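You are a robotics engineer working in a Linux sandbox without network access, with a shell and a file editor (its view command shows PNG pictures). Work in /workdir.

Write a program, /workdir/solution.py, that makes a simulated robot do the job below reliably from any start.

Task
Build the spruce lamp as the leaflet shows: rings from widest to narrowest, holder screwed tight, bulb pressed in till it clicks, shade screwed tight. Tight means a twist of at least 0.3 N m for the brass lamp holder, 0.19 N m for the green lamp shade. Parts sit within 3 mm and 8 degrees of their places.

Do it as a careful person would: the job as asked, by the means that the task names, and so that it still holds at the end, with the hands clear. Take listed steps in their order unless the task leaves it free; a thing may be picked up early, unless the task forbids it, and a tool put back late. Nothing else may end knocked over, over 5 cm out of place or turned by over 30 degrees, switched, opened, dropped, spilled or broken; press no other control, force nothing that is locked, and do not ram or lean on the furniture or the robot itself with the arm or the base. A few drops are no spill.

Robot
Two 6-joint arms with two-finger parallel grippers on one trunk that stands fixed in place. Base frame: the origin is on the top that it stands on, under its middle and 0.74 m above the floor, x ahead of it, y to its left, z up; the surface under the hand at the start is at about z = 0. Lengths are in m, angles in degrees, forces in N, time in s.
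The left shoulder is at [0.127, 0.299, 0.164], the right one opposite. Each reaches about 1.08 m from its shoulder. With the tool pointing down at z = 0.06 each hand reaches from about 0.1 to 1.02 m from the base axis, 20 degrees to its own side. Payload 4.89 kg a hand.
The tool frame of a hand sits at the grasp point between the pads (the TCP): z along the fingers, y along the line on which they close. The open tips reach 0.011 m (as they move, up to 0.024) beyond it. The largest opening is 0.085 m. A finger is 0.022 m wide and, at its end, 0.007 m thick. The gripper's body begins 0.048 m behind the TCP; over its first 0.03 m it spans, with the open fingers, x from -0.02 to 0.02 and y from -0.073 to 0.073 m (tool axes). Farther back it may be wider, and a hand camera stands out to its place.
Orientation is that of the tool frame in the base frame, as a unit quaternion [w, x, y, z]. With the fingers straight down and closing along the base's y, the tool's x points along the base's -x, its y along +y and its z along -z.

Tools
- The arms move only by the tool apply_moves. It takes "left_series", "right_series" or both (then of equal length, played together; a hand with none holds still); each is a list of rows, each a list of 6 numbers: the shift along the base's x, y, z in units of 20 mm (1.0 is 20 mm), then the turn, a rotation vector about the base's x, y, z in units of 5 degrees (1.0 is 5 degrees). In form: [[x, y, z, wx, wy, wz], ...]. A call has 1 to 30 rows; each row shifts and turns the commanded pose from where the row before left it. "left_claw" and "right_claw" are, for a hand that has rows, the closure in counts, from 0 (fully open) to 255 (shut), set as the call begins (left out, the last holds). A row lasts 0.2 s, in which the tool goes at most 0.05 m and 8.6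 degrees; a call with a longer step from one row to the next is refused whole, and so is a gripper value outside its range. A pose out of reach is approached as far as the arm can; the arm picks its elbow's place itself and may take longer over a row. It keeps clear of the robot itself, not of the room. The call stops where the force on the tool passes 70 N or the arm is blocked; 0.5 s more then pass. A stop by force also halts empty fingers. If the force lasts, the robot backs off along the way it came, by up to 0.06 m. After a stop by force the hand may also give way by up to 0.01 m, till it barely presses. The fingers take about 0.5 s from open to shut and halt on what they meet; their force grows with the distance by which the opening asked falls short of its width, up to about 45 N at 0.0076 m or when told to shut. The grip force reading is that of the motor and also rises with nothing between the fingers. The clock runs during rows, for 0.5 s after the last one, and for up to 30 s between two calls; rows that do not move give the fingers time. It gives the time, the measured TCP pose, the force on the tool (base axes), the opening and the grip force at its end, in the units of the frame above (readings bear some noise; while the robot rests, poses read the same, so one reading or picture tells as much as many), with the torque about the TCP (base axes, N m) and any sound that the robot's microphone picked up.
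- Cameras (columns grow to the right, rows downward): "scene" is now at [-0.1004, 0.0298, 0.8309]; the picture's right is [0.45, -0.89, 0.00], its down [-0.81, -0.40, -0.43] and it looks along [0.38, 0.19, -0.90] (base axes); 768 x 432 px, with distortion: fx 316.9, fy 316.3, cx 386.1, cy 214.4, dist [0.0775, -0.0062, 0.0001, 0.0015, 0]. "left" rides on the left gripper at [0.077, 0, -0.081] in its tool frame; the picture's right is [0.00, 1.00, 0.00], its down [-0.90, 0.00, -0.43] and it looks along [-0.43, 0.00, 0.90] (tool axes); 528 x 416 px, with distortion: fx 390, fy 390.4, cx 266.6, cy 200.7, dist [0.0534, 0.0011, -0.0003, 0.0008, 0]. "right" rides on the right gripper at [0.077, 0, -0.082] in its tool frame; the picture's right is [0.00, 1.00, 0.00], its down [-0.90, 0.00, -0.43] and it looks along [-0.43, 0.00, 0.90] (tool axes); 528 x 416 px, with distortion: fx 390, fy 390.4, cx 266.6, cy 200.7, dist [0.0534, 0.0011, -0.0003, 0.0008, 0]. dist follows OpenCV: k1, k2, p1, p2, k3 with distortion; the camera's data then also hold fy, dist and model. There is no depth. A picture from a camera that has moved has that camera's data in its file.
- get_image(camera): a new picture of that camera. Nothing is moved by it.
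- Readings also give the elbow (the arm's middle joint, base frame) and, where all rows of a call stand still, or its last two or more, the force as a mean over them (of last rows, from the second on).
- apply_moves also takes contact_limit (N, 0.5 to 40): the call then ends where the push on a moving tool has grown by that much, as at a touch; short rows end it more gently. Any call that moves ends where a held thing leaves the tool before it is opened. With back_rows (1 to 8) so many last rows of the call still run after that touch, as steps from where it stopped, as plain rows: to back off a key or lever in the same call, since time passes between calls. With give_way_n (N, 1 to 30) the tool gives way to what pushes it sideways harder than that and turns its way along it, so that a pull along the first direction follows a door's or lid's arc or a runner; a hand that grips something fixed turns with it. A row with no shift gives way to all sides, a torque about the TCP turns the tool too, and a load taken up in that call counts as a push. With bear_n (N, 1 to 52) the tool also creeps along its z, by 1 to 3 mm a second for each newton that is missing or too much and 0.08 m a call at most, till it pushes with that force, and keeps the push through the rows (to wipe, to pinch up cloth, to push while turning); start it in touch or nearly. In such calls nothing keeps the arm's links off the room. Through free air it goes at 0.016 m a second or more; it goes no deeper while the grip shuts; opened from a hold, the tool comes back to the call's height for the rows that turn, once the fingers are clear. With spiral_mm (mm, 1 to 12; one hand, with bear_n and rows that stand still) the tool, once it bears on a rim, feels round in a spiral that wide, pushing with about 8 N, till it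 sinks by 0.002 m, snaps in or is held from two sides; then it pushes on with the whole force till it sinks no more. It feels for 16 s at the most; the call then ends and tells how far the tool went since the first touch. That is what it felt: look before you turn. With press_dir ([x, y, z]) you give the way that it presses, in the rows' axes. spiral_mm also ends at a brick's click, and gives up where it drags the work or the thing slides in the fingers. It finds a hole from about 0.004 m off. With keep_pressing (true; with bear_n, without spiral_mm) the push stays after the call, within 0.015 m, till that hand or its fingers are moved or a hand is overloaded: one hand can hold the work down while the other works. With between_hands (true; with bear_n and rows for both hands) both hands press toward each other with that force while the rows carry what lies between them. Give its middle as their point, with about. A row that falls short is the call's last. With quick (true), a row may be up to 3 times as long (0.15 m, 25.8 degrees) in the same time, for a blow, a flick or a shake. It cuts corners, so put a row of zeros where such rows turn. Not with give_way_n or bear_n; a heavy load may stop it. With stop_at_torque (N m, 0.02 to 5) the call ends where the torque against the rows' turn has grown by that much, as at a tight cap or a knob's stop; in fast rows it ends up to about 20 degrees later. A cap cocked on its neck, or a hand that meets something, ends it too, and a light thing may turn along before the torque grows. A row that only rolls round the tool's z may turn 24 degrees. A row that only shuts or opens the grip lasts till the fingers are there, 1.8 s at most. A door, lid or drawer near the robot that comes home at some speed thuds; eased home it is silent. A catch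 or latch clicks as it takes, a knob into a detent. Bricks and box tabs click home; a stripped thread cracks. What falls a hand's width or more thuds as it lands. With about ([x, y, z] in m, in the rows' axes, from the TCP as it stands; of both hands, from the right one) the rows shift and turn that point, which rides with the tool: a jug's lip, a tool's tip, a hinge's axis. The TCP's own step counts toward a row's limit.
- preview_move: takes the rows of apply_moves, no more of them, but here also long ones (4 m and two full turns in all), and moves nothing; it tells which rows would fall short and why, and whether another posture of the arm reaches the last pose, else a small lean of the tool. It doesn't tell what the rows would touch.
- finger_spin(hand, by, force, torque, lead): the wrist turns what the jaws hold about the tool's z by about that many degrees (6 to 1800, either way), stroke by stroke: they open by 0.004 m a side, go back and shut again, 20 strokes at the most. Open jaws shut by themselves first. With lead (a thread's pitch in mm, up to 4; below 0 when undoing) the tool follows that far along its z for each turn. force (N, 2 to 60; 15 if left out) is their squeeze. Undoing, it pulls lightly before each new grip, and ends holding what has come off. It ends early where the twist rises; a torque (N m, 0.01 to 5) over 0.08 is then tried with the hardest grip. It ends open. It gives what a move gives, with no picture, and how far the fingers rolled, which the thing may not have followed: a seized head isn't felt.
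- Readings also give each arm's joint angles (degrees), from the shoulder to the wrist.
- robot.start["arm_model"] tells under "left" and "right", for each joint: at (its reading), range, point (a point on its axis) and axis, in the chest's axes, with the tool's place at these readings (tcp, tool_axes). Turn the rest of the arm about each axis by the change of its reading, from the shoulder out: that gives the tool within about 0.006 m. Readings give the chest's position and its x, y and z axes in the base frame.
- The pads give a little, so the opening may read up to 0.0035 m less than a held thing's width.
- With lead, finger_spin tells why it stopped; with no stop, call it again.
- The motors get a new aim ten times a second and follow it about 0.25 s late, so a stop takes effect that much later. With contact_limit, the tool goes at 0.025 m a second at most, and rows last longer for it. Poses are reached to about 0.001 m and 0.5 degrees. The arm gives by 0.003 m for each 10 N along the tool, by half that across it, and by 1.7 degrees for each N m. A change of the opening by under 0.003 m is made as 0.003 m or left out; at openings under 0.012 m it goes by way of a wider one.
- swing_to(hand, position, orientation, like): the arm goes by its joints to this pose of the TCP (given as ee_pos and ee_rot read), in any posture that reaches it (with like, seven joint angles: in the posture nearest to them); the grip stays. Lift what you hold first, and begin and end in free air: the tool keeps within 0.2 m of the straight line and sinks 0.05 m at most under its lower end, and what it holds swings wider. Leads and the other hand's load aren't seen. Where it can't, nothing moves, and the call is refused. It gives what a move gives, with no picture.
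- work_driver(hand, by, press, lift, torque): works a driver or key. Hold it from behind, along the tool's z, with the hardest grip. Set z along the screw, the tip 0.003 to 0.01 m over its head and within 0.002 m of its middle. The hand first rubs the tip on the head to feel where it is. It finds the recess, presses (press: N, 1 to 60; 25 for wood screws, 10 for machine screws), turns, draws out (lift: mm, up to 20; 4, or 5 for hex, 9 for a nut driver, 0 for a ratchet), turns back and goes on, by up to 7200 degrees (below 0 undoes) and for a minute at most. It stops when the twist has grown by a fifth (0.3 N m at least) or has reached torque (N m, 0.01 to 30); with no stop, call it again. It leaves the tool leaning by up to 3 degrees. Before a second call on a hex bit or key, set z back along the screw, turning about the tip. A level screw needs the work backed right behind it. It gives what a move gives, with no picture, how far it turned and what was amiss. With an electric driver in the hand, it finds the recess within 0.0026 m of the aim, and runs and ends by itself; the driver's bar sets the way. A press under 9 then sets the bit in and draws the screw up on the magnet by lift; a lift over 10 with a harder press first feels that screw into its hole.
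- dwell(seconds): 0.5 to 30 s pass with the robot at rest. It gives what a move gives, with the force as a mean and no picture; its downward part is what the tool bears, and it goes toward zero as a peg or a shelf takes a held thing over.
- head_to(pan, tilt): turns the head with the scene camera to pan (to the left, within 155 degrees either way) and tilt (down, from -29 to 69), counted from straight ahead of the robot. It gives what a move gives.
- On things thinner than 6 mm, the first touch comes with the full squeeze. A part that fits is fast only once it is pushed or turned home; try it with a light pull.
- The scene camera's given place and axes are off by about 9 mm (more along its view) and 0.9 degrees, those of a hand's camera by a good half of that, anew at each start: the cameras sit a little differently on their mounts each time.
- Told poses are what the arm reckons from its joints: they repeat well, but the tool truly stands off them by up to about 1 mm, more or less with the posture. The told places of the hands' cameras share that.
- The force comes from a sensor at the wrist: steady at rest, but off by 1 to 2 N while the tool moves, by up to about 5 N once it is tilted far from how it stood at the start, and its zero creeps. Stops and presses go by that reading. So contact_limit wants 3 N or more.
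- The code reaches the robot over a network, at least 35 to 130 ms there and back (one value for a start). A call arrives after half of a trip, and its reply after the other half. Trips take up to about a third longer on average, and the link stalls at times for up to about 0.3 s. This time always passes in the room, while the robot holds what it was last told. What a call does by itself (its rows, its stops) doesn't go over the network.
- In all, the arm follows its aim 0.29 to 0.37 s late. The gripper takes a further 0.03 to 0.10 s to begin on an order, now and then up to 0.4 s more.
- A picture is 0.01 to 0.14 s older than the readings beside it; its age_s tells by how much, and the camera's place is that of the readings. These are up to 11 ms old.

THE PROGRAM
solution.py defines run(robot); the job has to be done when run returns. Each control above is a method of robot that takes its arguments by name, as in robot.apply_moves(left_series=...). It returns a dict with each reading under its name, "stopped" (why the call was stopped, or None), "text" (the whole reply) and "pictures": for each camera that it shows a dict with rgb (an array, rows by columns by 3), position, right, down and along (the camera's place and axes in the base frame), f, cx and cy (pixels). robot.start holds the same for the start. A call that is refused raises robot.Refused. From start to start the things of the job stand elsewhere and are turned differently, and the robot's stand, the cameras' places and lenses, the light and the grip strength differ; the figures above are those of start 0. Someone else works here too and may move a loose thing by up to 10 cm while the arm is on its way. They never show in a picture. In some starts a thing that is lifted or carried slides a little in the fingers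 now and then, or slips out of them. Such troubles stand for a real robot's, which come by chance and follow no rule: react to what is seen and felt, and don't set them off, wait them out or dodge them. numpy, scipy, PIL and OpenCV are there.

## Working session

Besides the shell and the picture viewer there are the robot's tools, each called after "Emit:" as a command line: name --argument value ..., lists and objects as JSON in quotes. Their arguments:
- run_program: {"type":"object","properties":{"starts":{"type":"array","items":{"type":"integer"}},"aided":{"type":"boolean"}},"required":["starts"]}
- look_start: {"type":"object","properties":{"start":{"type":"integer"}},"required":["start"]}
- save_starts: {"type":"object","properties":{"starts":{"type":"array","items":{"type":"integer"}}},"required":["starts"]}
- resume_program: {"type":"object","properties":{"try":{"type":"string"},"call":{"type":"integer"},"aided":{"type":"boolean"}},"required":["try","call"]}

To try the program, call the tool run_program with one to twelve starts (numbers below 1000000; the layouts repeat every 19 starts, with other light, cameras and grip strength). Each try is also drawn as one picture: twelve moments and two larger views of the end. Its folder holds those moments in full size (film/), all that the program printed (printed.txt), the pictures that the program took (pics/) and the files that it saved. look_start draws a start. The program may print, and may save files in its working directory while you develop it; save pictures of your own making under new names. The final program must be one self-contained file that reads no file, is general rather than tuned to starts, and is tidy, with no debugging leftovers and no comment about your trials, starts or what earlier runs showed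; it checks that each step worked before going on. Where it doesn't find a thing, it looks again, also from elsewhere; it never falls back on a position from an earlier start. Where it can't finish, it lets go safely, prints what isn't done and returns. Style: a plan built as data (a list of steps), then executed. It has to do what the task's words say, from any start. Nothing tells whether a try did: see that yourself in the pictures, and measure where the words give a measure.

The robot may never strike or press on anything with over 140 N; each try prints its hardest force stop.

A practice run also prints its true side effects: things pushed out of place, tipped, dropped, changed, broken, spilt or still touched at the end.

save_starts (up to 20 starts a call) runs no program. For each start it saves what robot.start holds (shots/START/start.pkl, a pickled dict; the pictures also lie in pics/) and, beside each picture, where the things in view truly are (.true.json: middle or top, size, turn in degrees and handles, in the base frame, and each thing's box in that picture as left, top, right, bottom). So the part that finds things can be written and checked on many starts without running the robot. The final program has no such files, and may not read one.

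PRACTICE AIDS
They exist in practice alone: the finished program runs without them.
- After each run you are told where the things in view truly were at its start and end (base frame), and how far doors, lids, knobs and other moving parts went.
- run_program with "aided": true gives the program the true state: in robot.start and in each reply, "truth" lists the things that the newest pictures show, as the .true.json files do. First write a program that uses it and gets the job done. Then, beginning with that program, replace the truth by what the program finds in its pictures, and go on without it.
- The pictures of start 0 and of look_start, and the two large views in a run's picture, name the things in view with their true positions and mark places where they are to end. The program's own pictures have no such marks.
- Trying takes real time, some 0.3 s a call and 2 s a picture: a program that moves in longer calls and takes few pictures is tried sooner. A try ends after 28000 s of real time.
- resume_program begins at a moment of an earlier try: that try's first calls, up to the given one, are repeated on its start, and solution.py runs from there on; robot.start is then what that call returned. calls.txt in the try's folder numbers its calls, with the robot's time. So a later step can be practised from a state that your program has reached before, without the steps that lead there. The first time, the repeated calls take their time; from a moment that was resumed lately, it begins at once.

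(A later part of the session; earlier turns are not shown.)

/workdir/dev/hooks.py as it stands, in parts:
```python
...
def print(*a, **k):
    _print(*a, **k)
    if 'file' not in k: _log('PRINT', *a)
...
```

```bash
cd /workdir; tail -n +2 runs/030_start181/log.txt | tail -18 | cut -c1-170 | head -13; tail -8 runs/030_start181/calls.txt; echo; grep -B7 "catches" runs/030_start176/log.txt | cut -c1-190; echo; grep -B5 "awkward" runs/030_start182/log.txt | cut -c1-170
```

```text
 147.1 approach none
 169.0 approach right ring 5 lean 30 in hand [-3.   0.  20.4] [57.3 -0. ] spare 10
 174.7 send set_opening ['right_claw']   p [174.2 313.8  35.3] roll 114 F [ 0.1 -1.3  0.4] Tz -0.11 w 0.0323
 187.3 set_down p [190.  210.   63.2] lean 65
 187.3 PRINT put ring 5 on the post: the right hand has no free way to [ 0.6 -0.4  0.5]
 188.8 send follow ['contact_limit'] the pose is out of reach  p [195.3 219.   69.1] roll 2 F [-2.6 -2.2 -1.1] Tz 0.05 w 0.0472
 188.8 PRINT put ring 5 on the post: the right hand has no free way to [ 0.6 -0.4  0.5]
 189.6 send follow ['contact_limit'] the pose is out of reach  p [195.9 219.8  70. ] roll 2 F [-2.3 -1.5 -1.5] Tz 0.07 w 0.0472
 189.6 PRINT put ring 5 on the post: the right hand has no free way to [ 0.6 -0.4  0.5]
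 190.5 send follow ['contact_limit'] the pose is out of reach  p [195.8 219.7  69.9] roll 2 F [-2.1 -1.8 -1.1] Tz 0.02 w 0.0472
 190.5 PRINT put ring 5 on the post: the right hand has no free way to [ 0.6 -0.4  0.5]
 191.4 send follow ['contact_limit'] the pose is out of reach  p [196.4 220.6  71.3] roll 2 F [-2.5 -2.5 -1.4] Tz 0.03 w 0.0472
 191.4 PRINT put ring 5 on the post: the right hand has no free way to [ 0.6 -0.4  0.5]
126 185.4 s apply_moves
127 187.3 s apply_moves
128 188.8 s apply_moves
129 189.6 s apply_moves
130 190.5 s apply_moves
131 191.4 s apply_moves
132 192.3 s apply_moves
133 193.2 s apply_moves

 231.9 send set_opening ['left_claw']   p [297.7 495.9  39.5] roll -6 F [0.  0.6 0.5] Tz 0.01 w 0.0323
 233.6 measure_grip #38 ring 5 in hand [-2.2  0.2 19.4] [10.7  0.2] tilt 0.9 score 0.65 err [0.5 0.8 0.2] true tilt 0
 236.2 sight_lamp #39 0.85 post [0.6 0.8]
 236.2 measure_grip #39 ring 5 in hand [-1.9  0.1 19. ] [11.2  0.3] tilt 0.3 score 0.42 err [0.7 0.4 0.6] true tilt 1
 238.3 measure_grip #40 ring 5 in hand [-1.   0.6 19.9] [ 0.8 -1.6] tilt 10.7 score 0.80 err [-0.3  1.1  0.7] true tilt 1
 243.6 send follow ['contact_limit'] stopped in row 6 (left hand): the force on the tool changed   p [272.1 309.9 170.1] roll -8 F [-0.9  0.1  0. ] Tz 0.01 w 0.0323
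 246.8 send lower_onto_lamp ['bear_n', 'spiral_mm', 'press_dir'] stopped in row 2 (left hand): it sank and bears again, or is  p [271.9 310.3 159.8] roll -9 F [1.3 0.1 0.1] Tz 0.02 w 0.0323 
 246.8 PRINT put ring 5 on the post: ring 5 catches 0.012 m short of its place

 195.9 send set_opening ['left_claw']   p [241.6 433.6  33.2] roll -62 F [-0.3 -0.2  0.1] Tz 0.01 w 0.0262
 197.7 measure_grip #34 ring 6 in hand [ 0.7 -0.2 19. ] [43.   0.2] tilt 39.4 score 0.64 err [ 0.1 -0.4  1.3] true tilt 39
 200.8 sight_lamp #35 0.76 post [ 1.8 -0.6]
 200.8 measure_grip #35 ring 6 in hand [ 1.1 -0.5 18.7] [42.6 -0.2] tilt 0.6 score 0.53 err [ 1.1 -0.2  0.9] true tilt 0
 203.2 measure_grip #36 ring 6 in hand [ 0.9  0.2 17. ] [50.2 -3.9] tilt 13.8 score 0.53 err [2.9 0.8 2.3] true tilt 1
 203.2 PRINT put ring 6 on the post: ring 6 sits too awkwardly in the fingers
```

```bash
cd /workdir && python - <<'E' | head -50
import glob,re,numpy as np
N=0
for f in sorted(glob.glob('runs/01[69]_*/log.txt')+glob.glob('runs/02[34]_*/log.txt')+glob.glob('runs/030_*/log.txt')):
    prev=None
    for l in open(f):
        m=re.search(r'(approach left|measure_grip #\d+) (.*?) (?:lean \d+ )?in hand \[(.*?)\] \[(.*?)\](?: tilt ([\d.]+) score ([\d.]+) err \[(.*?)\] true tilt (\d+))?',l)
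        if not m: continue
        c,a=np.array(m[3].split(),float),np.array(m[4].split(),float)
        if m[5] and 'bulb' not in m[2]:
            N+=1; e=np.array(m[7].split(),float)
            if np.linalg.norm(a-prev[1])>5 or abs(float(m[5])-int(m[8]))>6 or np.linalg.norm(c-prev[0])>4:
                print(f[6:-8].replace('start',''),m[1][13:],m[2],'ang',prev[1].round(),'->',a.round(),'dc',(c-prev[0]).round(),'tilt',m[5],'true',m[8],'s',m[6],'err',e.round())
        prev=(c,a)
print(N)
E
```

```text
16_15 #10 ring 1 ang [-0. -0.] -> [-0. -0.] dc [-0.  0.  5.] tilt 0.2 true 2 s 0.57 err [-1.  0.  1.]
16_16 #31 ring 5 ang [36. -0.] -> [30.  3.] dc [-3. -0.  5.] tilt 8.4 true 1 s 0.66 err [-0.  0. -8.]
16_4 #43 ring 6 ang [0. 0.] -> [-13.   3.] dc [-1. -0.  4.] tilt 2.6 true 0 s 0.60 err [ 0. -2. -1.]
16_5 #34 ring 6 ang [54. -0.] -> [52.  1.] dc [-3.  1.  5.] tilt 90.3 true 90 s 0.46 err [ 0. -1. -4.]
16_9 #15 ring 2 ang [18.  0.] -> [15. -0.] dc [ 1. -1.  4.] tilt 3.1 true 3 s 0.73 err [ 0. -0.  0.]
19_6 #9 ring 1 ang [-0.  0.] -> [ 0. -0.] dc [0. 0. 4.] tilt 0.2 true 1 s 0.62 err [-0.  1. -0.]
19_6 #103 the holder ang [-50.   0.] -> [-52.  -1.] dc [-3. -0.  6.] tilt 138.8 true 140 s 0.81 err [ 0. -2. -5.]
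19_6 #113 the holder ang [50.  0.] -> [43. -2.] dc [2. 0. 1.] tilt 176.7 true 180 s 0.62 err [ 3. -2.  1.]
19_6 #123 the holder ang [50.  0.] -> [44. -1.] dc [ 0.  0. -1.] tilt 176.4 true 179 s 0.67 err [0. 1. 1.]
19_6 #183 the holder ang [-1.  0.] -> [-1.  0.] dc [0. 0. 6.] tilt 0.2 true 1 s 0.76 err [ 1.  0. -2.]
19_7 #39 ring 3 ang [-0. -0.] -> [ 2. -3.] dc [-3.  0.  8.] tilt 3.6 true 5 s 0.74 err [-0.  0. -0.]
24_6 #46 ring 4 ang [-0.  0.] -> [-0.  0.] dc [0. 0. 4.] tilt 0.3 true 1 s 0.77 err [ 0.  0. -1.]
30_140 #62 the shade ang [-39.  -1.] -> [-39.  -1.] dc [0. 0. 0.] tilt 0.5 true 7 s 0.49 err [0. 1. 1.]
30_160 #34 ring 6 ang [54.  0.] -> [56. -4.] dc [-1.  1.  4.] tilt 89.3 true 90 s 0.73 err [-1. -1. -2.]
30_167 #29 ring 5 ang [10. -0.] -> [4. 1.] dc [-2.  0.  0.] tilt 5.9 true 0 s 0.47 err [0. 0. 0.]
30_176 #40 ring 5 ang [11.  0.] -> [ 1. -2.] dc [1. 0. 1.] tilt 10.7 true 1 s 0.80 err [-0.  1.  1.]
30_176 #55 ring 6 ang [54. -0.] -> [51. -6.] dc [-2.  3.  4.] tilt 90.9 true 90 s 0.55 err [ 3.  2. -4.]
30_182 #36 ring 6 ang [43. -0.] -> [50. -4.] dc [-0.  1. -2.] tilt 13.8 true 1 s 0.53 err [3. 1. 2.]
1449
```

```bash
cd /workdir && wc -l src/*.py && cat src/f_motion.py
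```

```text
  117 src/a_geometry.py
  106 src/b_arm.py
  208 src/c_camera.py
  197 src/d_parts.py
  167 src/e_finders.py
  173 src/f_motion.py
  127 src/g_cell.py
  197 src/h_planning.py
  396 src/i_skills.py
   43 src/j_plan.py
 1731 total
# ----------------------------------------------------------------------------- moving an arm

ROW_SHIFT, ROW_TURN, ROWS_PER_CALL = 0.02, 5.0, 30
STILL = [0.0] * 6
FINGER_ROOM = 0.021


def row(shift=(0, 0, 0), spin=(0, 0, 0)):
    return [float(v) for v in np.r_[np.divide(shift, ROW_SHIFT), np.divide(spin, ROW_TURN)]]


class Arm:
    """One arm with its gripper and camera. It keeps track of the commanded pose, which rows add to."""

    def __init__(self, cell, hand):
        self.cell, self.hand = cell, hand
        self.aim = self.pose
        self.camera_fault, self.camera_gains = np.eye(4), None
        self.held = self.picked_at = None

    def reading(self, name):
        return np.array(self.cell.readings[f"{self.hand}_{name}"], float)

    @property
    def pose(self):
        return pose(self.reading("ee_pos"), Rotation.from_quat(np.roll(self.reading("ee_rot"), -1)).as_matrix())

    @property
    def joints(self):
        return np.delete(self.reading("joint angles"), 2)

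    @property
    def opening(self):
        return float(self.reading("gripper_width"))

    @property
    def balls(self):
        return np.vstack([hand_balls(self.opening)] + ([self.held.thing.rims] if self.held else []))

    def look(self):
        picture = self.cell.robot.get_image(camera=self.hand)["pictures"][self.hand]
        blockers = [arm_balls(self.hand, self.joints)[0], self.cell.resting_balls[OTHER[self.hand]], MAST_BALLS]
        view = View(picture, self.pose, self.opening, np.vstack(blockers + self.cell.leaflet_balls()))
        return view.develop(self.camera_fault, white_balance([view]) if self.camera_gains is None
                            else self.camera_gains)

    def send(self, rows, **options):
        """Plays rows in one call and returns why it stopped, if it did."""
        reply = self.cell.readings = self.cell.robot.apply_moves(**{f"{self.hand}_series": rows}, **options)
        self.cell.sounds += str(reply.get("heard") or "")
        stop = reply["stopped"] or ("the pose is out of reach" if "out of reach" in reply["text"] else None)
        for step in rows:
            self.aim = pose(self.aim[:3, 3] + ROW_SHIFT * np.array(step[:3]),
                            Rotation.from_rotvec(ROW_TURN * np.array(step[3:]), degrees=True).as_matrix()
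                            @ self.aim[:3, :3])
        if stop or "bear_n" in options:
            self.aim = self.pose
        if self.held and ("left the tool" in (stop or "") or self.opening < 0.004):
            name, self.held = self.held.kind.name, None
            raise Setback(f"{name} slipped out of the fingers")
        return stop

    def follow(self, poses, step=0.045, **options):
        """Goes through poses along straight lines; returns why it stopped on the way, if it did."""
        rows = []
        for A, B in zip([self.aim, *poses], poses):
            shift, spin = difference(A, B)
            count = int(max(np.linalg.norm(shift) / step, np.linalg.norm(spin) / 8.3)) + 1
            rows += [row(shift / count, spin / count)] * count
        rows.append(STILL)
        for first in range(0, len(rows), ROWS_PER_CALL):
            stop = self.send(rows[first:first + ROWS_PER_CALL], **options)
            if stop:
                return stop
        self.aim = between(self.aim, self.pose, 0.3)
        return None

    def go(self, *poses, **options):
        stop = self.follow(poses, **options)
        if stop:
            raise Setback(f"the {self.hand} hand stopped on its way: {stop.split(';')[0]}")

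    def set_opening(self, opening):
        counts = int(np.clip(round(255 * (1 - opening / FULL_OPENING)), 0, 255))
        self.send([STILL], **{f"{self.hand}_claw": counts})

    def ready_fingers(self, opening):
        """Sets the empty fingers, first leaving a cramped pose: there the arm would swerve to make room for them."""
        if abs(opening - self.opening) > 0.002:
            if not self.fits(self.joints, hand_balls(opening), self.cell.solids(), 0.002, FINGER_ROOM):
                self.move_to_posture(ROOMY)
            self.set_opening(opening)

    def let_go(self, opening):
        self.held = None
        self.set_opening(opening)

    def fits(self, joints, balls, solids, margin, room=0.0):
        """Whether the arm, with these balls on its tool, keeps off the solids and, with room to spare, the robot."""
        if joints is None:
            return False
        trunk, forearm, wrist = arm_balls(self.hand, joints)
        tool = carried(tool_pose(self.hand, joints), balls)
        other = self.cell.resting_balls[OTHER[self.hand]]
        whole = np.vstack([trunk, forearm, wrist, tool])
        return (clearance(tool, solids) > margin and clearance(np.vstack([forearm, wrist]), solids) > 0.015
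                and clearance(whole, MAST) > 0.004 + room and ball_gap(tool, trunk) > 0.024 + room
                and ball_gap(tool, forearm) > 0.05 + room and ball_gap(wrist, trunk) > 0.036 + room
                and ball_gap(whole, other) > 0.018 + room
                and all(clearance(trunk, [solid]) > 0.003 for solid in self.cell.lamp()))

    def reaches(self, poses, onward):
        """Asks the robot whether it could go along a way from where it stands, and then through further poses."""
        picks = np.unique(np.linspace(0, len(poses) - 1, ROWS_PER_CALL - len(onward)).round().astype(int))
        stops = [self.aim, *[poses[k] for k in picks], *onward]
        rows = [row(*difference(A, B)) for A, B in zip(stops, stops[1:])]
        try:
            return "fall short" not in self.cell.robot.preview_move(**{f"{self.hand}_series": rows})["text"]
        except self.cell.robot.Refused:
            return False

    def joint_line(self, start, end):
        """Joint angles between two postures, about one row apart."""
        coarse = [tool_pose(self.hand, q) for q in np.linspace(start, end, 9)]
        pace = max(max(np.linalg.norm(shift) / 0.042, np.linalg.norm(spin) / 7.8)
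                   for shift, spin in map(difference, coarse, coarse[1:]))
        return list(np.linspace(start, end, int(8 * pace) + 2)[1:])

    def route(self, T, onward=()):
        """Poses of a free way to T: direct if that is clear, else by way of raised poses.

        None if there is no way, or if the arm could not go on from T through the `onward` poses.
        """
        start, end = self.joints, joints_for(self.hand, T)
        if end is None:
            return None
        balls, solids = self.balls, self.cell.solids()
        ends = [(place[:3, 3], clearance(carried(place, balls), solids) - 0.002) for place in (self.aim, T)]

        def margin(joints):
            point = tool_pose(self.hand, joints)[:3, 3]
            return min([0.02] + [room + 0.1 * np.linalg.norm(point - end) for end, room in ends])

        upright = (start + end) / 2
        upright[1:5] = -5, 85, 80, 90
        ways = [[]]
        for height in (0.14, 0.22, 0.28, 0.34, 0.4):
            ways.append([joints_for(self.hand, shifted(place, (height - place[2, 3]) * Z))
                         for place in (self.aim, T) if place[2, 3] < height - 0.005])
        ways += [way[:1] + [upright] + way[1:] for way in ways]
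        for way in ways:
            if any(q is None for q in way):
                continue
            stops = [start] + way + [end]
            line = [q for a, b in zip(stops, stops[1:]) for q in self.joint_line(a, b)]
            halves = (np.array(line) + np.array([start] + line[:-1])) / 2
            if all(self.fits(q, balls, solids, margin(q)) for q in [*line[:-1], *halves[1:]]):
                poses = [tool_pose(self.hand, q) for q in line[:-1]] + [T]
                if self.reaches(poses, onward):
                    return poses
        return None

    def travel(self, T):
        poses = self.route(T)
        if poses is None:
            raise Setback(f"the {self.hand} hand has no free way to {np.round(T[:3, 3], 2)}")
        self.go(*poses)

    def move_to_posture(self, joints):
        if np.abs(self.joints - joints).max() > 3:
            self.travel(tool_pose(self.hand, joints))
```

```bash
cd /workdir && cat src/b_arm.py src/a_geometry.py
```

```text
# ----------------------------------------------------------------------------- the robot's build

SIDE = {"left": -1, "right": 1}
OTHER = {"left": "right", "right": "left"}
SHOULDER = {"left": np.array([0.06, 0.42, 0.164]), "right": np.array([0.06, -0.42, 0.164])}
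UPPER_ARM, FOREARM, WRIST_OFFSET, WRIST_LINK, HAND_LENGTH = 0.425, 0.392, 0.134, 0.1, 0.242
JOINT_LOW = np.array([-166, -90, 12, -60, 20, -170])
JOINT_HIGH = np.array([166, 105, 158, 265, 130, 170])
PARKED = {"left": np.array([-160.0, 0, 75, 75, 90, 0]), "right": np.array([-10.0, 0, 75, 75, 90, 0])}
ROOMY = np.array([0.0, -5, 85, 80, 90, 0])
FULL_OPENING, HAND_CAMERA = 0.085, np.array([0.077, 0, -0.081])
MAST = [Cylinder(np.array([0, 0, 0.055]), Z, 0.05, 0.055), Box(pose([-0.01, 0, 0.113]), (0.087, 0.032, 0.014)),
        Cylinder(np.array([-0.07, 0, 0.48]), unit([-0.18, 0, 1]), 0.025, 0.37)]
MAST_BALLS = np.vstack([ball_chain([0, 0, 0.02], [0, 0, 0.08], 0.05),
                        ball_chain([-0.07, 0, 0.11], [0.05, 0, 0.11], 0.03),
                        ball_chain([-0.005, 0, 0.12], [-0.135, 0, 0.84], 0.025)])


def linkage(hand, joints):
    """Sideways direction of the arm's plane, elbow, wrist (both in that plane), wrist link and tool pose."""
    side, q = SIDE[hand], np.radians(joints)
    ahead = np.array([np.cos(q[0]), side * np.sin(q[0]), 0])
    inward = side * np.cross(Z, ahead)
    elbow = SHOULDER[hand] + UPPER_ARM * (np.sin(q[1]) * ahead + np.cos(q[1]) * Z)
    wrist = elbow + FOREARM * (np.sin(q[1] + q[2]) * ahead + np.cos(q[1] + q[2]) * Z)
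    pitch = q[1] + q[2] - q[3]
    link = np.cos(pitch) * ahead - np.sin(pitch) * Z
    z = -(np.sin(pitch) * ahead + np.cos(pitch) * Z) * np.sin(q[4]) + inward * np.cos(q[4])
    x = -link * np.cos(q[5]) - np.cross(z, link) * np.sin(side * q[5])
    point = wrist + WRIST_OFFSET * inward + WRIST_LINK * link + HAND_LENGTH * z
    return inward, elbow, wrist, link, pose(point, np.c_[x, np.cross(z, x), z])


def tool_pose(hand, joints):
    return linkage(hand, joints)[-1]


def joints_for(hand, T):
    """Elbow-up joint angles for a tool pose, or None where it is out of the joints' range."""
    side, x, z = SIDE[hand], T[:3, 0], T[:3, 2]
    centre = T[:3, 3] - HAND_LENGTH * z - SHOULDER[hand]
    reach = np.hypot(*centre[:2])
    if reach < WRIST_OFFSET + 0.02:
        return None
    bearing = np.arctan2(centre[1], centre[0]) - np.arcsin(side * WRIST_OFFSET / reach)
    ahead = np.array([np.cos(bearing), np.sin(bearing), 0])
    pitch = np.arctan2(-z @ ahead, -z[2])
    link = np.cos(pitch) * ahead - np.sin(pitch) * Z
    wrist = centre - WRIST_LINK * link
    bend = ((wrist @ ahead) ** 2 + wrist[2] ** 2 - UPPER_ARM ** 2 - FOREARM ** 2) / (2 * UPPER_ARM * FOREARM)
    if abs(bend) > 1:
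        return None
    elbow = np.arccos(bend)
    lift = np.arctan2(wrist @ ahead, wrist[2]) - np.arctan2(FOREARM * np.sin(elbow), UPPER_ARM + FOREARM * bend)
    swivel = np.arccos(np.clip(side * z @ np.cross(Z, ahead), -1, 1))
    roll = side * np.arctan2(-x @ np.cross(z, link), -x @ link)
    joints = np.degrees([side * bearing, lift, elbow, lift + elbow - pitch, swivel, roll])
    joints[0] = (joints[0] + 180) % 360 - 180
    joints[3] = (joints[3] + 76) % 360 - 76
    return joints if np.all((JOINT_LOW <= joints) & (joints <= JOINT_HIGH)) else None


def tip_reach(opening):
    """How far the finger tips stand beyond the tool's origin at this opening."""
    return np.sqrt(0.0575 ** 2 - (0.037 - (FULL_OPENING - opening) / 2) ** 2) - 0.033


def hand_balls(opening):
    """The gripper and its camera as balls in the tool frame."""
    tip, half, chains = tip_reach(opening), opening / 2, []
    for side in (-1, 1):
        for x in (-0.008, 0, 0.008):
            chains.append(ball_chain([x, side * (half + 0.0035), tip - 0.0035],
                                     [x, side * (half + 0.0035), tip - 0.02], 0.0035)[::2])
        for x in (-0.005, 0.005):
            chains.append(ball_chain([x, side * (half + 0.008), tip - 0.011],
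                                     [x, side * (half + 0.009), tip - 0.036], 0.006))
            chains.append(ball_chain([x, side * (half + 0.015), tip - 0.048],
                                     [x, side * (0.05 + half / 5), -0.064], 0.013))
        chains.append(ball_chain([-0.044, side * 0.007, -0.086], [-0.044, side * 0.007, -0.114], 0.01))
    chains.append(ball_chain([0, -0.04, -0.068], [0, 0.04, -0.068], 0.02))
    chains.append(ball_chain([0, 0, -0.1], [0, 0, -0.16], 0.04))
    chains.append(ball_chain([0.05, 0, -0.1], [0.08, 0, -0.094], 0.022))
    return np.vstack(chains)


def arm_balls(hand, joints):
    """An arm without its gripper as balls: the trunk end (base to elbow), the forearm and the wrist."""
    inward, elbow, wrist, link, T = linkage(hand, joints)
    shoulder, z = SHOULDER[hand], T[:3, 2]
    knee = wrist + WRIST_OFFSET * inward
    trunk = [ball_chain(shoulder - 0.15 * Z, shoulder - 0.11 * Z, 0.072),
             ball_chain(shoulder - 0.08 * Z, shoulder + 0.02 * Z, 0.06),
             ball_chain(shoulder + 0.04 * inward, shoulder + 0.158 * inward, 0.06),
             ball_chain(shoulder + 0.138 * inward, elbow + 0.138 * inward, 0.05),
             ball_chain(elbow + 0.027 * inward, elbow + 0.147 * inward, 0.056)]
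    hinge = [ball_chain(wrist - 0.013 * inward, knee, 0.04),
             ball_chain(knee - 0.02 * link, knee + WRIST_LINK * link, 0.04),
             ball_chain(knee + WRIST_LINK * link - 0.02 * z, knee + WRIST_LINK * link + 0.07 * z, 0.04)]
    return np.vstack(trunk), ball_chain(elbow + 0.007 * inward, wrist + 0.007 * inward, 0.038), np.vstack(hinge)


def ball_gap(a, b):
    return (np.linalg.norm(a[:, None, :3] - b[None, :, :3], axis=-1) - a[:, None, 3] - b[None, :, 3]).min()


"""Builds the spruce lamp: six rings, the holder, the bulb and the shade, in that order.

Lengths are in metres, angles in degrees. A pose is a 4 x 4 matrix in the base frame.
"""
import heapq
from dataclasses import dataclass, replace
from itertools import islice, product

import cv2
import numpy as np
from scipy import ndimage
from scipy.optimize import least_squares
from scipy.spatial.transform import Rotation

# ----------------------------------------------------------------------------- geometry

X, Y, Z = np.eye(3)


class Setback(Exception):
    """A step did not work out; the message says what was seen or felt."""


def unit(v):
    v = np.asarray(v, float)
    return v / np.maximum(np.linalg.norm(v, axis=-1, keepdims=True), 1e-12)


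def turn(axis, degrees):
    return Rotation.from_rotvec(unit(axis) * np.radians(degrees)).as_matrix()


def heading(degrees):
    return turn(Z, degrees)[:, 0]


def angle_between(a, b):
    return float(np.degrees(np.arccos(np.clip(unit(a) @ unit(b), -1, 1))))


def pose(point, axes=None):
    T = np.eye(4)
    T[:3, 3] = point
    if axes is not None:
        T[:3, :3] = axes
    return T


def shifted(T, offset):
    return pose(T[:3, 3] + offset, T[:3, :3])


def apply(T, points):
    return np.asarray(points) @ T[:3, :3].T + T[:3, 3]


def frame_about(axis):
    """Right-handed axes whose third is the given one."""
    axis = unit(axis)
    first = unit(np.cross(Y if abs(axis[1]) < 0.9 else X, axis))
    return np.c_[first, np.cross(axis, first), axis]


def pointing_down(yaw):
    """Tool axes with the fingers straight down and the hand camera looking toward this heading."""
    return turn(Z, yaw) @ np.diag([-1.0, 1.0, -1.0])


def difference(A, B):
    """Shift and rotation vector (degrees) that take pose A to pose B."""
    return B[:3, 3] - A[:3, 3], Rotation.from_matrix(B[:3, :3] @ A[:3, :3].T).as_rotvec(degrees=True)


def between(A, B, share):
    shift, spin = difference(A, B)
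    return pose(A[:3, 3] + share * shift, Rotation.from_rotvec(share * spin, degrees=True).as_matrix() @ A[:3, :3])


@dataclass
class Box:
    place: np.ndarray
    half: tuple

    def distance(self, points):
        d = np.abs((points - self.place[:3, 3]) @ self.place[:3, :3]) - self.half
        return np.linalg.norm(np.maximum(d, 0), axis=-1) + np.minimum(d.max(-1), 0)


@dataclass
class Cylinder:
    centre: np.ndarray
    axis: np.ndarray
    radius: float
    half: float

    def distance(self, points):
        offset = points - self.centre
        along = offset @ self.axis
        across = np.sqrt(np.maximum((offset ** 2).sum(-1) - along ** 2, 0)) - self.radius
        along = np.abs(along) - self.half
        return np.hypot(np.maximum(across, 0), np.maximum(along, 0)) + np.minimum(np.maximum(across, along), 0)


def clearance(balls, solids):
    """Least gap between balls (..., n, 4: centre and radius) and solids."""
    return np.min([(solid.distance(balls[..., :3]) - balls[..., 3]).min(-1) for solid in solids], axis=0)


def ball_chain(a, b, radius):
    count = int(np.linalg.norm(np.subtract(b, a)) / radius) + 2
    return np.c_[np.linspace(a, b, count), np.full(count, radius)]


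def carried(T, balls):
    return np.c_[apply(T, balls[:, :3]), balls[:, 3]]
```

```bash
cd /workdir && cat src/i_skills.py src/j_plan.py
```

```text
# ----------------------------------------------------------------------------- handling the parts

TOUCH, HARDEST_PUSH = 6.0, 52.0
LIFT = 0.06
DOWNWARD = [0, 0, -1]


def approach(cell, candidates):
    """Brings a hand before the first of these grasps that it can get to; returns that grasp, or None."""
    for grasp in candidates:
        arm = cell.use(grasp.hand)
        arm.ready_fingers(grasp.opening)
        onward = [backed_off(grasp.place, STANDOFF / 2), *leeway(grasp.place), shifted(grasp.place, LIFT * Z)]
        poses = arm.route(backed_off(grasp.place, STANDOFF), onward)
        if poses:
            arm.go(*poses)
            return grasp
    return None


def measure_grip(arm, view):
    """Notes how the held part sits in the fingers, if a picture shows that plainly.

    One picture says little about depth, so a part is taken to have slid only downward unless that fits much worse.
    Of the bulb only the glass shows well in every light, and it is too small to tell more than such a slide.
    """
    believed, small = arm.held.thing.moved(view.tool), arm.held.kind is BULB

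    def refit(slide, swing, shift, tilt):
        trial = Sighting(GLASS if small else believed.shape, believed.centre - slide * Z,
                         turn(view.tool[:3, 1], swing) @ believed.axis)
        return fit(trial, [view], (0.005, 0.003, 0.002, 0.0015, 0.001, 0.001), shift, tilt, held=True)

    trials = [(bonus, refit(slide, 0, (0.0004, 0.0004, 0.002), 0.5 if small else 1.5))
              for slide, bonus in ((0, 0.1), (0.004, 0.07), (0.008, 0.07))]
    trials += [(0, refit(slide, swing, 0.004, 20)) for slide in (0, 0.006) for swing in (0, 15, -15) if not small]
    bonus, best = max(trials, key=lambda trial: trial[0] + trial[1].score)
    if best.score + bonus > GOOD_SCORE:
        arm.held.thing = replace(best, shape=believed.shape).moved(np.linalg.inv(view.tool))


def close_on(arm, kind, width):
    arm.set_opening(0)
    if abs(arm.opening + 0.0008 - width) > 0.003:
        raise Setback(f"the fingers closed to {arm.opening:.4f} m, which is not the width of {kind.name}")


def pick(cell, grasp):
    """Takes the loose part that the hand has approached and lifts it; returns the arm that holds it."""
    arm, kind = cell.arms[grasp.hand], grasp.grip.kind
    thing = cell.loose[kind.shape]
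    cell.failed_grasps.append(grasp.place)
    if grasp.hand == "left":
        again = fit(thing, [arm.look()], shift=0.002, tilt=5)
        if again.score < FAINT_SCORE or np.linalg.norm(again.centre - thing.centre) > 0.005:
            raise Setback(f"{kind.name} is no longer where it was seen")
    arm.go(grasp.place, step=0.005, contact_limit=TOUCH)
    close_on(arm, kind, grasp.grip.width)
    del cell.loose[kind.shape]
    arm.held, arm.picked_at = Grip(kind, thing.moved(np.linalg.inv(arm.pose)), grasp.grip.width), grasp.place
    arm.held.thing.centre[1] = 0
    arm.go(shifted(grasp.place, LIFT * Z), step=0.015)
    if grasp.hand == "left":
        measure_grip(arm, arm.look())
    cell.failed_grasps.clear()
    return arm


def release(arm):
    arm.let_go(arm.held.width + RELEASE_MARGIN)
    arm.go(backed_off(arm.aim, 0.06), step=0.015)


def ways_to_put_down(arm):
    """Upper and lower tool poses that put the held part on a free place; last, back where it was taken."""
    for goal in goals_on_board(arm.cell, arm.held.kind):
        for yaw, height in ways_down(arm, arm.held, goal):
            entry = arm.held.tool_pose(goal.entry, yaw, goal.tilt)
            yield entry, shifted(entry, (height - 0.001 - goal.entry[2]) * Z)
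    yield shifted(arm.picked_at, LIFT * Z), arm.picked_at


def set_down(arm):
    for entry, end in ways_to_put_down(arm):
        poses = arm.route(entry, [end, backed_off(end, 0.06)])
        if poses:
            arm.go(*poses)
            arm.follow([end], step=0.003, contact_limit=TOUCH)
            return release(arm)
    raise Setback(f"there is no place to put {arm.held.kind.name} down")


def roll_clear(cell, thing):
    """Rolls a lying part away from what it lies against, under the finger tips; returns whether there was room to."""
    arm, solids = cell.use("left"), cell.solids(without=thing.shape)
    across = unit(np.cross(thing.axis, Z))
    away = max((across, -across), key=lambda way: clearance(thing.moved(pose(0.015 * way)).rims, solids))
    arm.ready_fingers(0)
    for lead, x in product((-0.005, 0, 0.005), (away, -away)):
        top = thing.centre + lead * away + (thing.shape.radius + tip_reach(0)) * Z
        start, stroke = pose(top, np.c_[x, np.cross(x, Z), -Z]), 2 * (PAD_HALF_WIDTH - lead) * away
        ends = [start, shifted(start, stroke)]
        free = all(arm.fits(joints_for("left", T), arm.balls, solids, 0.001) for T in ends)
        poses = free and arm.route(backed_off(start, STANDOFF), ends)
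        if poses:
            arm.go(*poses)
            arm.go(backed_off(start, 0.002), step=0.005, contact_limit=TOUCH)
            arm.send([STILL] * 5 + [row(stroke / 24)] * 24, bear_n=3)
            arm.go(backed_off(arm.aim, STANDOFF), step=0.01)
            return True
    return False


def rearrange(cell, kind):
    """Brings a part that lies awkwardly into a better place; where no hand can get at it, a close neighbour."""
    thing = cell.loose[kind.shape]
    gaps = {other: cell.loose[other.shape].solid.distance(thing.centre) for other in KIT if other.shape in cell.loose}
    for other in sorted(gaps, key=gaps.get):
        grasp = gaps[other] < 0.08 and approach(cell, grasps_for_moving(cell, other))
        if grasp:
            return set_down(pick(cell, grasp))
    if abs(thing.axis[2]) > 0.5 or not roll_clear(cell, thing):
        raise Setback(f"no hand can get at {kind.name}")


def fetch(cell, kind):
    """Gets a part into the left hand, held so that it can be mounted."""
    for _ in range(4):
        if kind.shape not in cell.loose:
            cell.survey(wide=True)
        if kind.shape not in cell.loose:
            raise Setback(f"{kind.name} is not found")
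        grasp = approach(cell, grasps_for_mounting(cell, kind))
        if grasp:
            return pick(cell, grasp)
        rearrange(cell, kind)
        cell.survey()
    raise Setback(f"{kind.name} does not come to lie well")


def look_past_part(arm, goal):
    """Measures the held part and the top of the lamp in one picture."""
    cell = arm.cell
    top = cell.on_post(min(cell.lamp_top(), HOLDER.seat + HOLDER.shape.half))
    for yaw, _ in ways_down(arm, arm.held, goal):
        axes = arm.held.tool_pose(goal.entry, yaw)[:3, :3]
        for distance in (0.13, 0.16, 0.2, 0.25):
            T = pose(top - axes @ (HAND_CAMERA + distance * turn(Y, -13) @ Z), axes)
            poses = arm.fits(joints_for(arm.hand, T), arm.balls, cell.solids(), 0.012) and arm.route(T)
            if poses:
                arm.go(*poses)
                view = arm.look()
                cell.sight_lamp([view], 0.001)
                return measure_grip(arm, view)


def lower_onto_lamp(arm):
    """Lines the held part up over the lamp and lowers it as far as it goes by itself or the hand has room."""
    cell, grip = arm.cell, arm.held
    goal = goal_on_lamp(cell, grip.kind)

    def plan():
        for yaw, height in ways_down(arm, grip, goal):
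            return grip.tool_pose(cell.on_post(goal.entry[2]), yaw), height
        raise Setback(f"{grip.kind.name} sits too awkwardly in the fingers")

    def short_by():
        return apply(arm.pose, grip.thing.centre)[2] - goal.highest

    look_past_part(arm, goal)
    arm.travel(shifted(plan()[0], 0.02 * Z))
    measure_grip(arm, arm.look())
    entry, height = plan()
    if np.linalg.norm(difference(arm.aim, entry)[1]) > 10:
        arm.travel(shifted(entry, 0.02 * Z))
    arm.go(entry, step=0.005, contact_limit=TOUCH)
    way = goal.entry[2] - height
    steps = [shifted(entry, -depth * Z) for depth in [*np.arange(0.002, min(way, 0.013), 0.002), way]]
    if arm.follow(steps, step=0.004, contact_limit=TOUCH) and short_by() > 0.002:
        arm.send([STILL] * 2, bear_n=8, spiral_mm=4, press_dir=DOWNWARD)
    if short_by() > 0.002:
        raise Setback(f"{grip.kind.name} catches {short_by():.3f} m short of its place")


def clicked(cell):
    return "snap" in cell.sounds or "click" in cell.sounds


def press_till_click(arm):
    """Pushes down in small steps till the click is heard or the fingers slide, and takes the push off again."""
    def step(rise):
        arm.send([row(rise * Z), STILL])
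        return arm.reading("force")[2]

    pushes = [arm.reading("force")[2]]
    while not clicked(arm.cell) and pushes[-1] < HARDEST_PUSH and len(pushes) < 25:
        pushes.append(step(-0.001))
        if len(pushes) > 5 and 15 < pushes[-1] < pushes[-5] + 2:
            break
    for _ in pushes[1:]:
        if step(0.001) < pushes[0] + 3:
            break


def is_socketed(arm):
    """Whether a picture shows the held bulb upright and as low as it is with its plug in the holder."""
    view = arm.look()
    trials = [fit(Sighting(GLASS, arm.cell.on_post(BULB.seat + rise), Z), [view], shift=(0.0005, 0.0005, 0.003),
                  tilt=1, held=True) for rise in (0.001, 0.005, 0.009)]
    glass = max(trials, key=lambda thing: thing.score)
    return glass.score > GOOD_SCORE and glass.centre[2] < BULB.seat + 0.005


def hover_over_lamp(cell, aside=0.0):
    """Brings the left hand, pointing down, over the lamp or this far back from it."""
    arm = cell.use("left")
    places = [pose(cell.on_post(cell.lamp_top() + 0.07) - aside * heading(yaw), pointing_down(yaw))
              for yaw in range(0, 360, 15)]
    for T in sorted(places, key=lambda T: np.linalg.norm(difference(arm.aim, T)[1])):
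        joints = joints_for("left", T)
        near = arm.fits(joints, arm.balls, cell.solids(), 0.01, FINGER_ROOM) and abs(joints[5] - arm.joints[5]) < 200
        poses = near and arm.route(T)
        if poses:
            arm.go(*poses)
            return arm
    raise Setback("the hand cannot get over the lamp")


def sight_on_lamp(cell, kind, view):
    """Where a part sits on the lamp, or None if it is not seen there."""
    trials = [Sighting(kind.shape, cell.on_post(kind.seat + rise), Z) for rise in (0, 0.0045)]
    thing = max([fit(trial, [view], shift=(0.0005, 0.0005, 0.003), tilt=1) for trial in trials],
                key=lambda thing: thing.score)
    return thing if thing.score > FAINT_SCORE and abs(thing.centre[2] - kind.seat - 0.002) < 0.006 else None


def is_on_lamp(cell, kind):
    """Looks whether a part sits on the lamp, and keeps the list of built parts up to date."""
    if kind not in cell.built:
        cell.built.append(kind)
    if kind in RINGS:
        top = stack_top(hover_over_lamp(cell, 0.06).look(), cell.post)
        there = abs(top - kind.seat - kind.shape.half) < 0.006
    else:
        there = sight_on_lamp(cell, kind, hover_over_lamp(cell).look()) is not None
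    if not there:
        cell.built.remove(kind)
    return there


# ----------------------------------------------------------------------------- screwing


def free_rolls(arm, T, opening):
    """The widest range of the wrist's last joint, from its greater end, in which the hand is free at a pose."""
    joints, rolls, balls = joints_for(arm.hand, T), np.arange(165, -166, -15), hand_balls(opening)
    free = [joints is not None and arm.fits(np.r_[joints[:5], roll], balls, arm.cell.solids(), -0.002, FINGER_ROOM)
            for roll in rolls]
    runs = ndimage.label(free)[0]
    rolls = rolls[runs == np.bincount(runs, free).argmax()]
    if not any(free) or len(rolls) < 4:
        raise Setback("the hand has no room to turn over the lamp")
    return rolls[0], rolls[-1]


def roll_rows(degrees, pace):
    count = int(abs(degrees) / pace) + 1
    return [row(spin=degrees / count * Z)] * count


def grip_point(cell, kind):
    """Where the tool stands to turn a part on the lamp."""
    return cell.on_post(kind.seat + kind.band[0] + (0.008 if kind is SHADE else 0.002) + tip_reach(kind.width))


def take_hold(arm, kind, roll):
    """Rolls the open hand to this angle of the wrist and closes it on a part that sits on the lamp."""
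    arm.send(roll_rows(roll - arm.joints[5], 22) + [STILL])
    upright = pointing_down(np.degrees(np.arctan2(-arm.aim[1, 0], -arm.aim[0, 0])))
    arm.go(pose(grip_point(arm.cell, kind), upright), step=0.005, contact_limit=TOUCH)
    close_on(arm, kind, kind.width)


def turn_stroke(arm, last, slack, wanted):
    """Turns the held part till the wrist is at `last`: briskly while it runs free, then in small steps.

    Returns whether the twist has reached what is wanted, in two steps running.
    """
    twist = arm.reading("ft_torque")[2] - slack
    free_steps = 0 if twist > 0.1 else 12
    for _ in range(150):
        if arm.joints[5] < last + 3:
            break
        if free_steps >= 12:
            arm.send(roll_rows(last - arm.joints[5], 12), bear_n=3, stop_at_torque=0.12)
            free_steps = 0
            continue
        arm.send([row(spin=-3 * Z)])
        before, twist = twist, arm.reading("ft_torque")[2] - slack
        if min(before, twist) > wanted:
            return True
        free_steps = free_steps + 1 if twist < 0.08 else 0
    return False


# ----------------------------------------------------------------------------- the steps


def get_ready(cell):
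    """Raises both hands, then finds the board and everything on it."""
    for arm in cell.arms.values():
        arm.go(shifted(arm.aim, max(0.35 - arm.aim[2, 3], 0) * Z))
    cell.find_loose(cell.map_bench())


def put_on(cell, kind):
    """Puts a part on the lamp, unless it is there already; the bulb is pushed home before it is let go."""
    if kind.shape not in cell.loose and is_on_lamp(cell, kind):
        return
    arm = fetch(cell, kind)
    cell.sounds = ""
    lower_onto_lamp(arm)
    if kind is BULB:
        press_till_click(arm)
        if not clicked(cell) and not is_socketed(arm):
            raise Setback("the bulb has not gone into the holder")
    release(arm)
    if not is_on_lamp(cell, kind):
        raise Setback(f"{kind.name} is not seen in its place")


def press_home(cell):
    """Presses the bulb with the finger tips, unless it has clicked already."""
    if not clicked(cell):
        put_on(cell, BULB)
        cell.use("left").ready_fingers(0)
        arm = hover_over_lamp(cell)
        touching = pose(cell.on_post(cell.lamp_top() + tip_reach(0)), arm.aim[:3, :3])
        arm.follow([touching], step=0.003, contact_limit=TOUCH)
        press_till_click(arm)
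        arm.go(backed_off(arm.aim, 0.05))
    if not clicked(cell):
        raise Setback("the bulb does not click")


def screw_tight(cell, kind, twist):
    """Screws a part down in strokes of the wrist, to half as much again as the twist asked.

    One that binds early and still stands high has a crossed thread; it is turned back out for the next attempt.
    """
    put_on(cell, kind)
    arm, opening = cell.use("left"), kind.width + RELEASE_MARGIN
    arm.ready_fingers(opening)
    hover_over_lamp(cell)
    first, last = free_rolls(arm, pose(grip_point(cell, kind), arm.aim[:3, :3]), opening)
    slack, turned, tight = arm.reading("ft_torque")[2], 0.0, False
    for _ in range(int(1800 / (first - last)) + 2):
        take_hold(arm, kind, first)
        tight = turn_stroke(arm, last, slack, 1.5 * twist)
        turned += first - arm.joints[5]
        arm.set_opening(opening)
        if tight:
            break
    arm.go(backed_off(arm.aim, 0.06), step=0.015)
    thing = sight_on_lamp(cell, kind, hover_over_lamp(cell).look())
    if thing is None or not tight:
        raise Setback(f"{kind.name} does not come tight")
    if turned < 540 and thing.centre[2] > kind.seat + 0.0025:
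        for _ in range(int(turned / (first - last)) + 1):
            take_hold(arm, kind, last)
            arm.send(roll_rows(first - last, 12), bear_n=3)
            arm.set_opening(opening)
        raise Setback(f"{kind.name} binds before it is down")


def stand_clear(cell):
    cell.use("left").move_to_posture(ROOMY)


def make_safe(cell):
    """Puts down what is held, loosens any other grip and gently takes the hands off everything."""
    for arm in cell.arms.values():
        if arm.held:
            centre = apply(arm.pose, arm.held.thing.centre)
            threaded = np.linalg.norm(centre[:2] - cell.post) < 0.01
            rise = max(goal_on_lamp(cell, arm.held.kind).entry[2] - centre[2], 0) * threaded + 0.02
            if arm.follow([shifted(arm.aim, rise * Z)], step=0.005, contact_limit=15) and threaded:
                release(arm)
            else:
                set_down(arm)
        elif clearance(carried(arm.pose, arm.balls), cell.solids()) < 0.02 or arm.pose[2, 3] < 0.12:
            if arm.reading("grasp_force") > 5:
                arm.set_opening(arm.opening + 0.012)
            arm.follow([backed_off(arm.aim, 0.06)], step=0.005, contact_limit=15)


# ----------------------------------------------------------------------------- the plan

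ATTEMPTS = 6
PLAN = [
    ("find the parts", get_ready),
    *[(f"put {ring.name} on the post", put_on, ring) for ring in RINGS],
    ("put the holder on the post", put_on, HOLDER),
    ("screw the holder tight", screw_tight, HOLDER, 0.3),
    ("put the bulb in the holder", put_on, BULB),
    ("press the bulb in till it clicks", press_home),
    ("put the shade on the holder", put_on, SHADE),
    ("screw the shade tight", screw_tight, SHADE, 0.19),
    ("take the hands away", stand_clear),
]


def carry_out(cell, name, action, *arguments):
    """Does one step. After a setback it makes things safe, looks over the bench again and tries anew."""
    for attempt in range(ATTEMPTS):
        try:
            if attempt:
                make_safe(cell)
            if attempt and cell.post is not None:
                cell.survey()
            action(cell, *arguments)
            return True
        except (Setback, cell.robot.Refused) as trouble:
            print(f"{name}: {trouble}")
    return False


def run(robot):
    cell = Cell(robot)
    for number, step in enumerate(PLAN):
        if not carry_out(cell, *step):
            print("Not done:", "; ".join(name for name, *_ in PLAN[number:]))
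            try:
                make_safe(cell)
                stand_clear(cell)
            except (Setback, robot.Refused) as trouble:
                print(f"while clearing the hands: {trouble}")
            return
    print("The lamp is built.")
```

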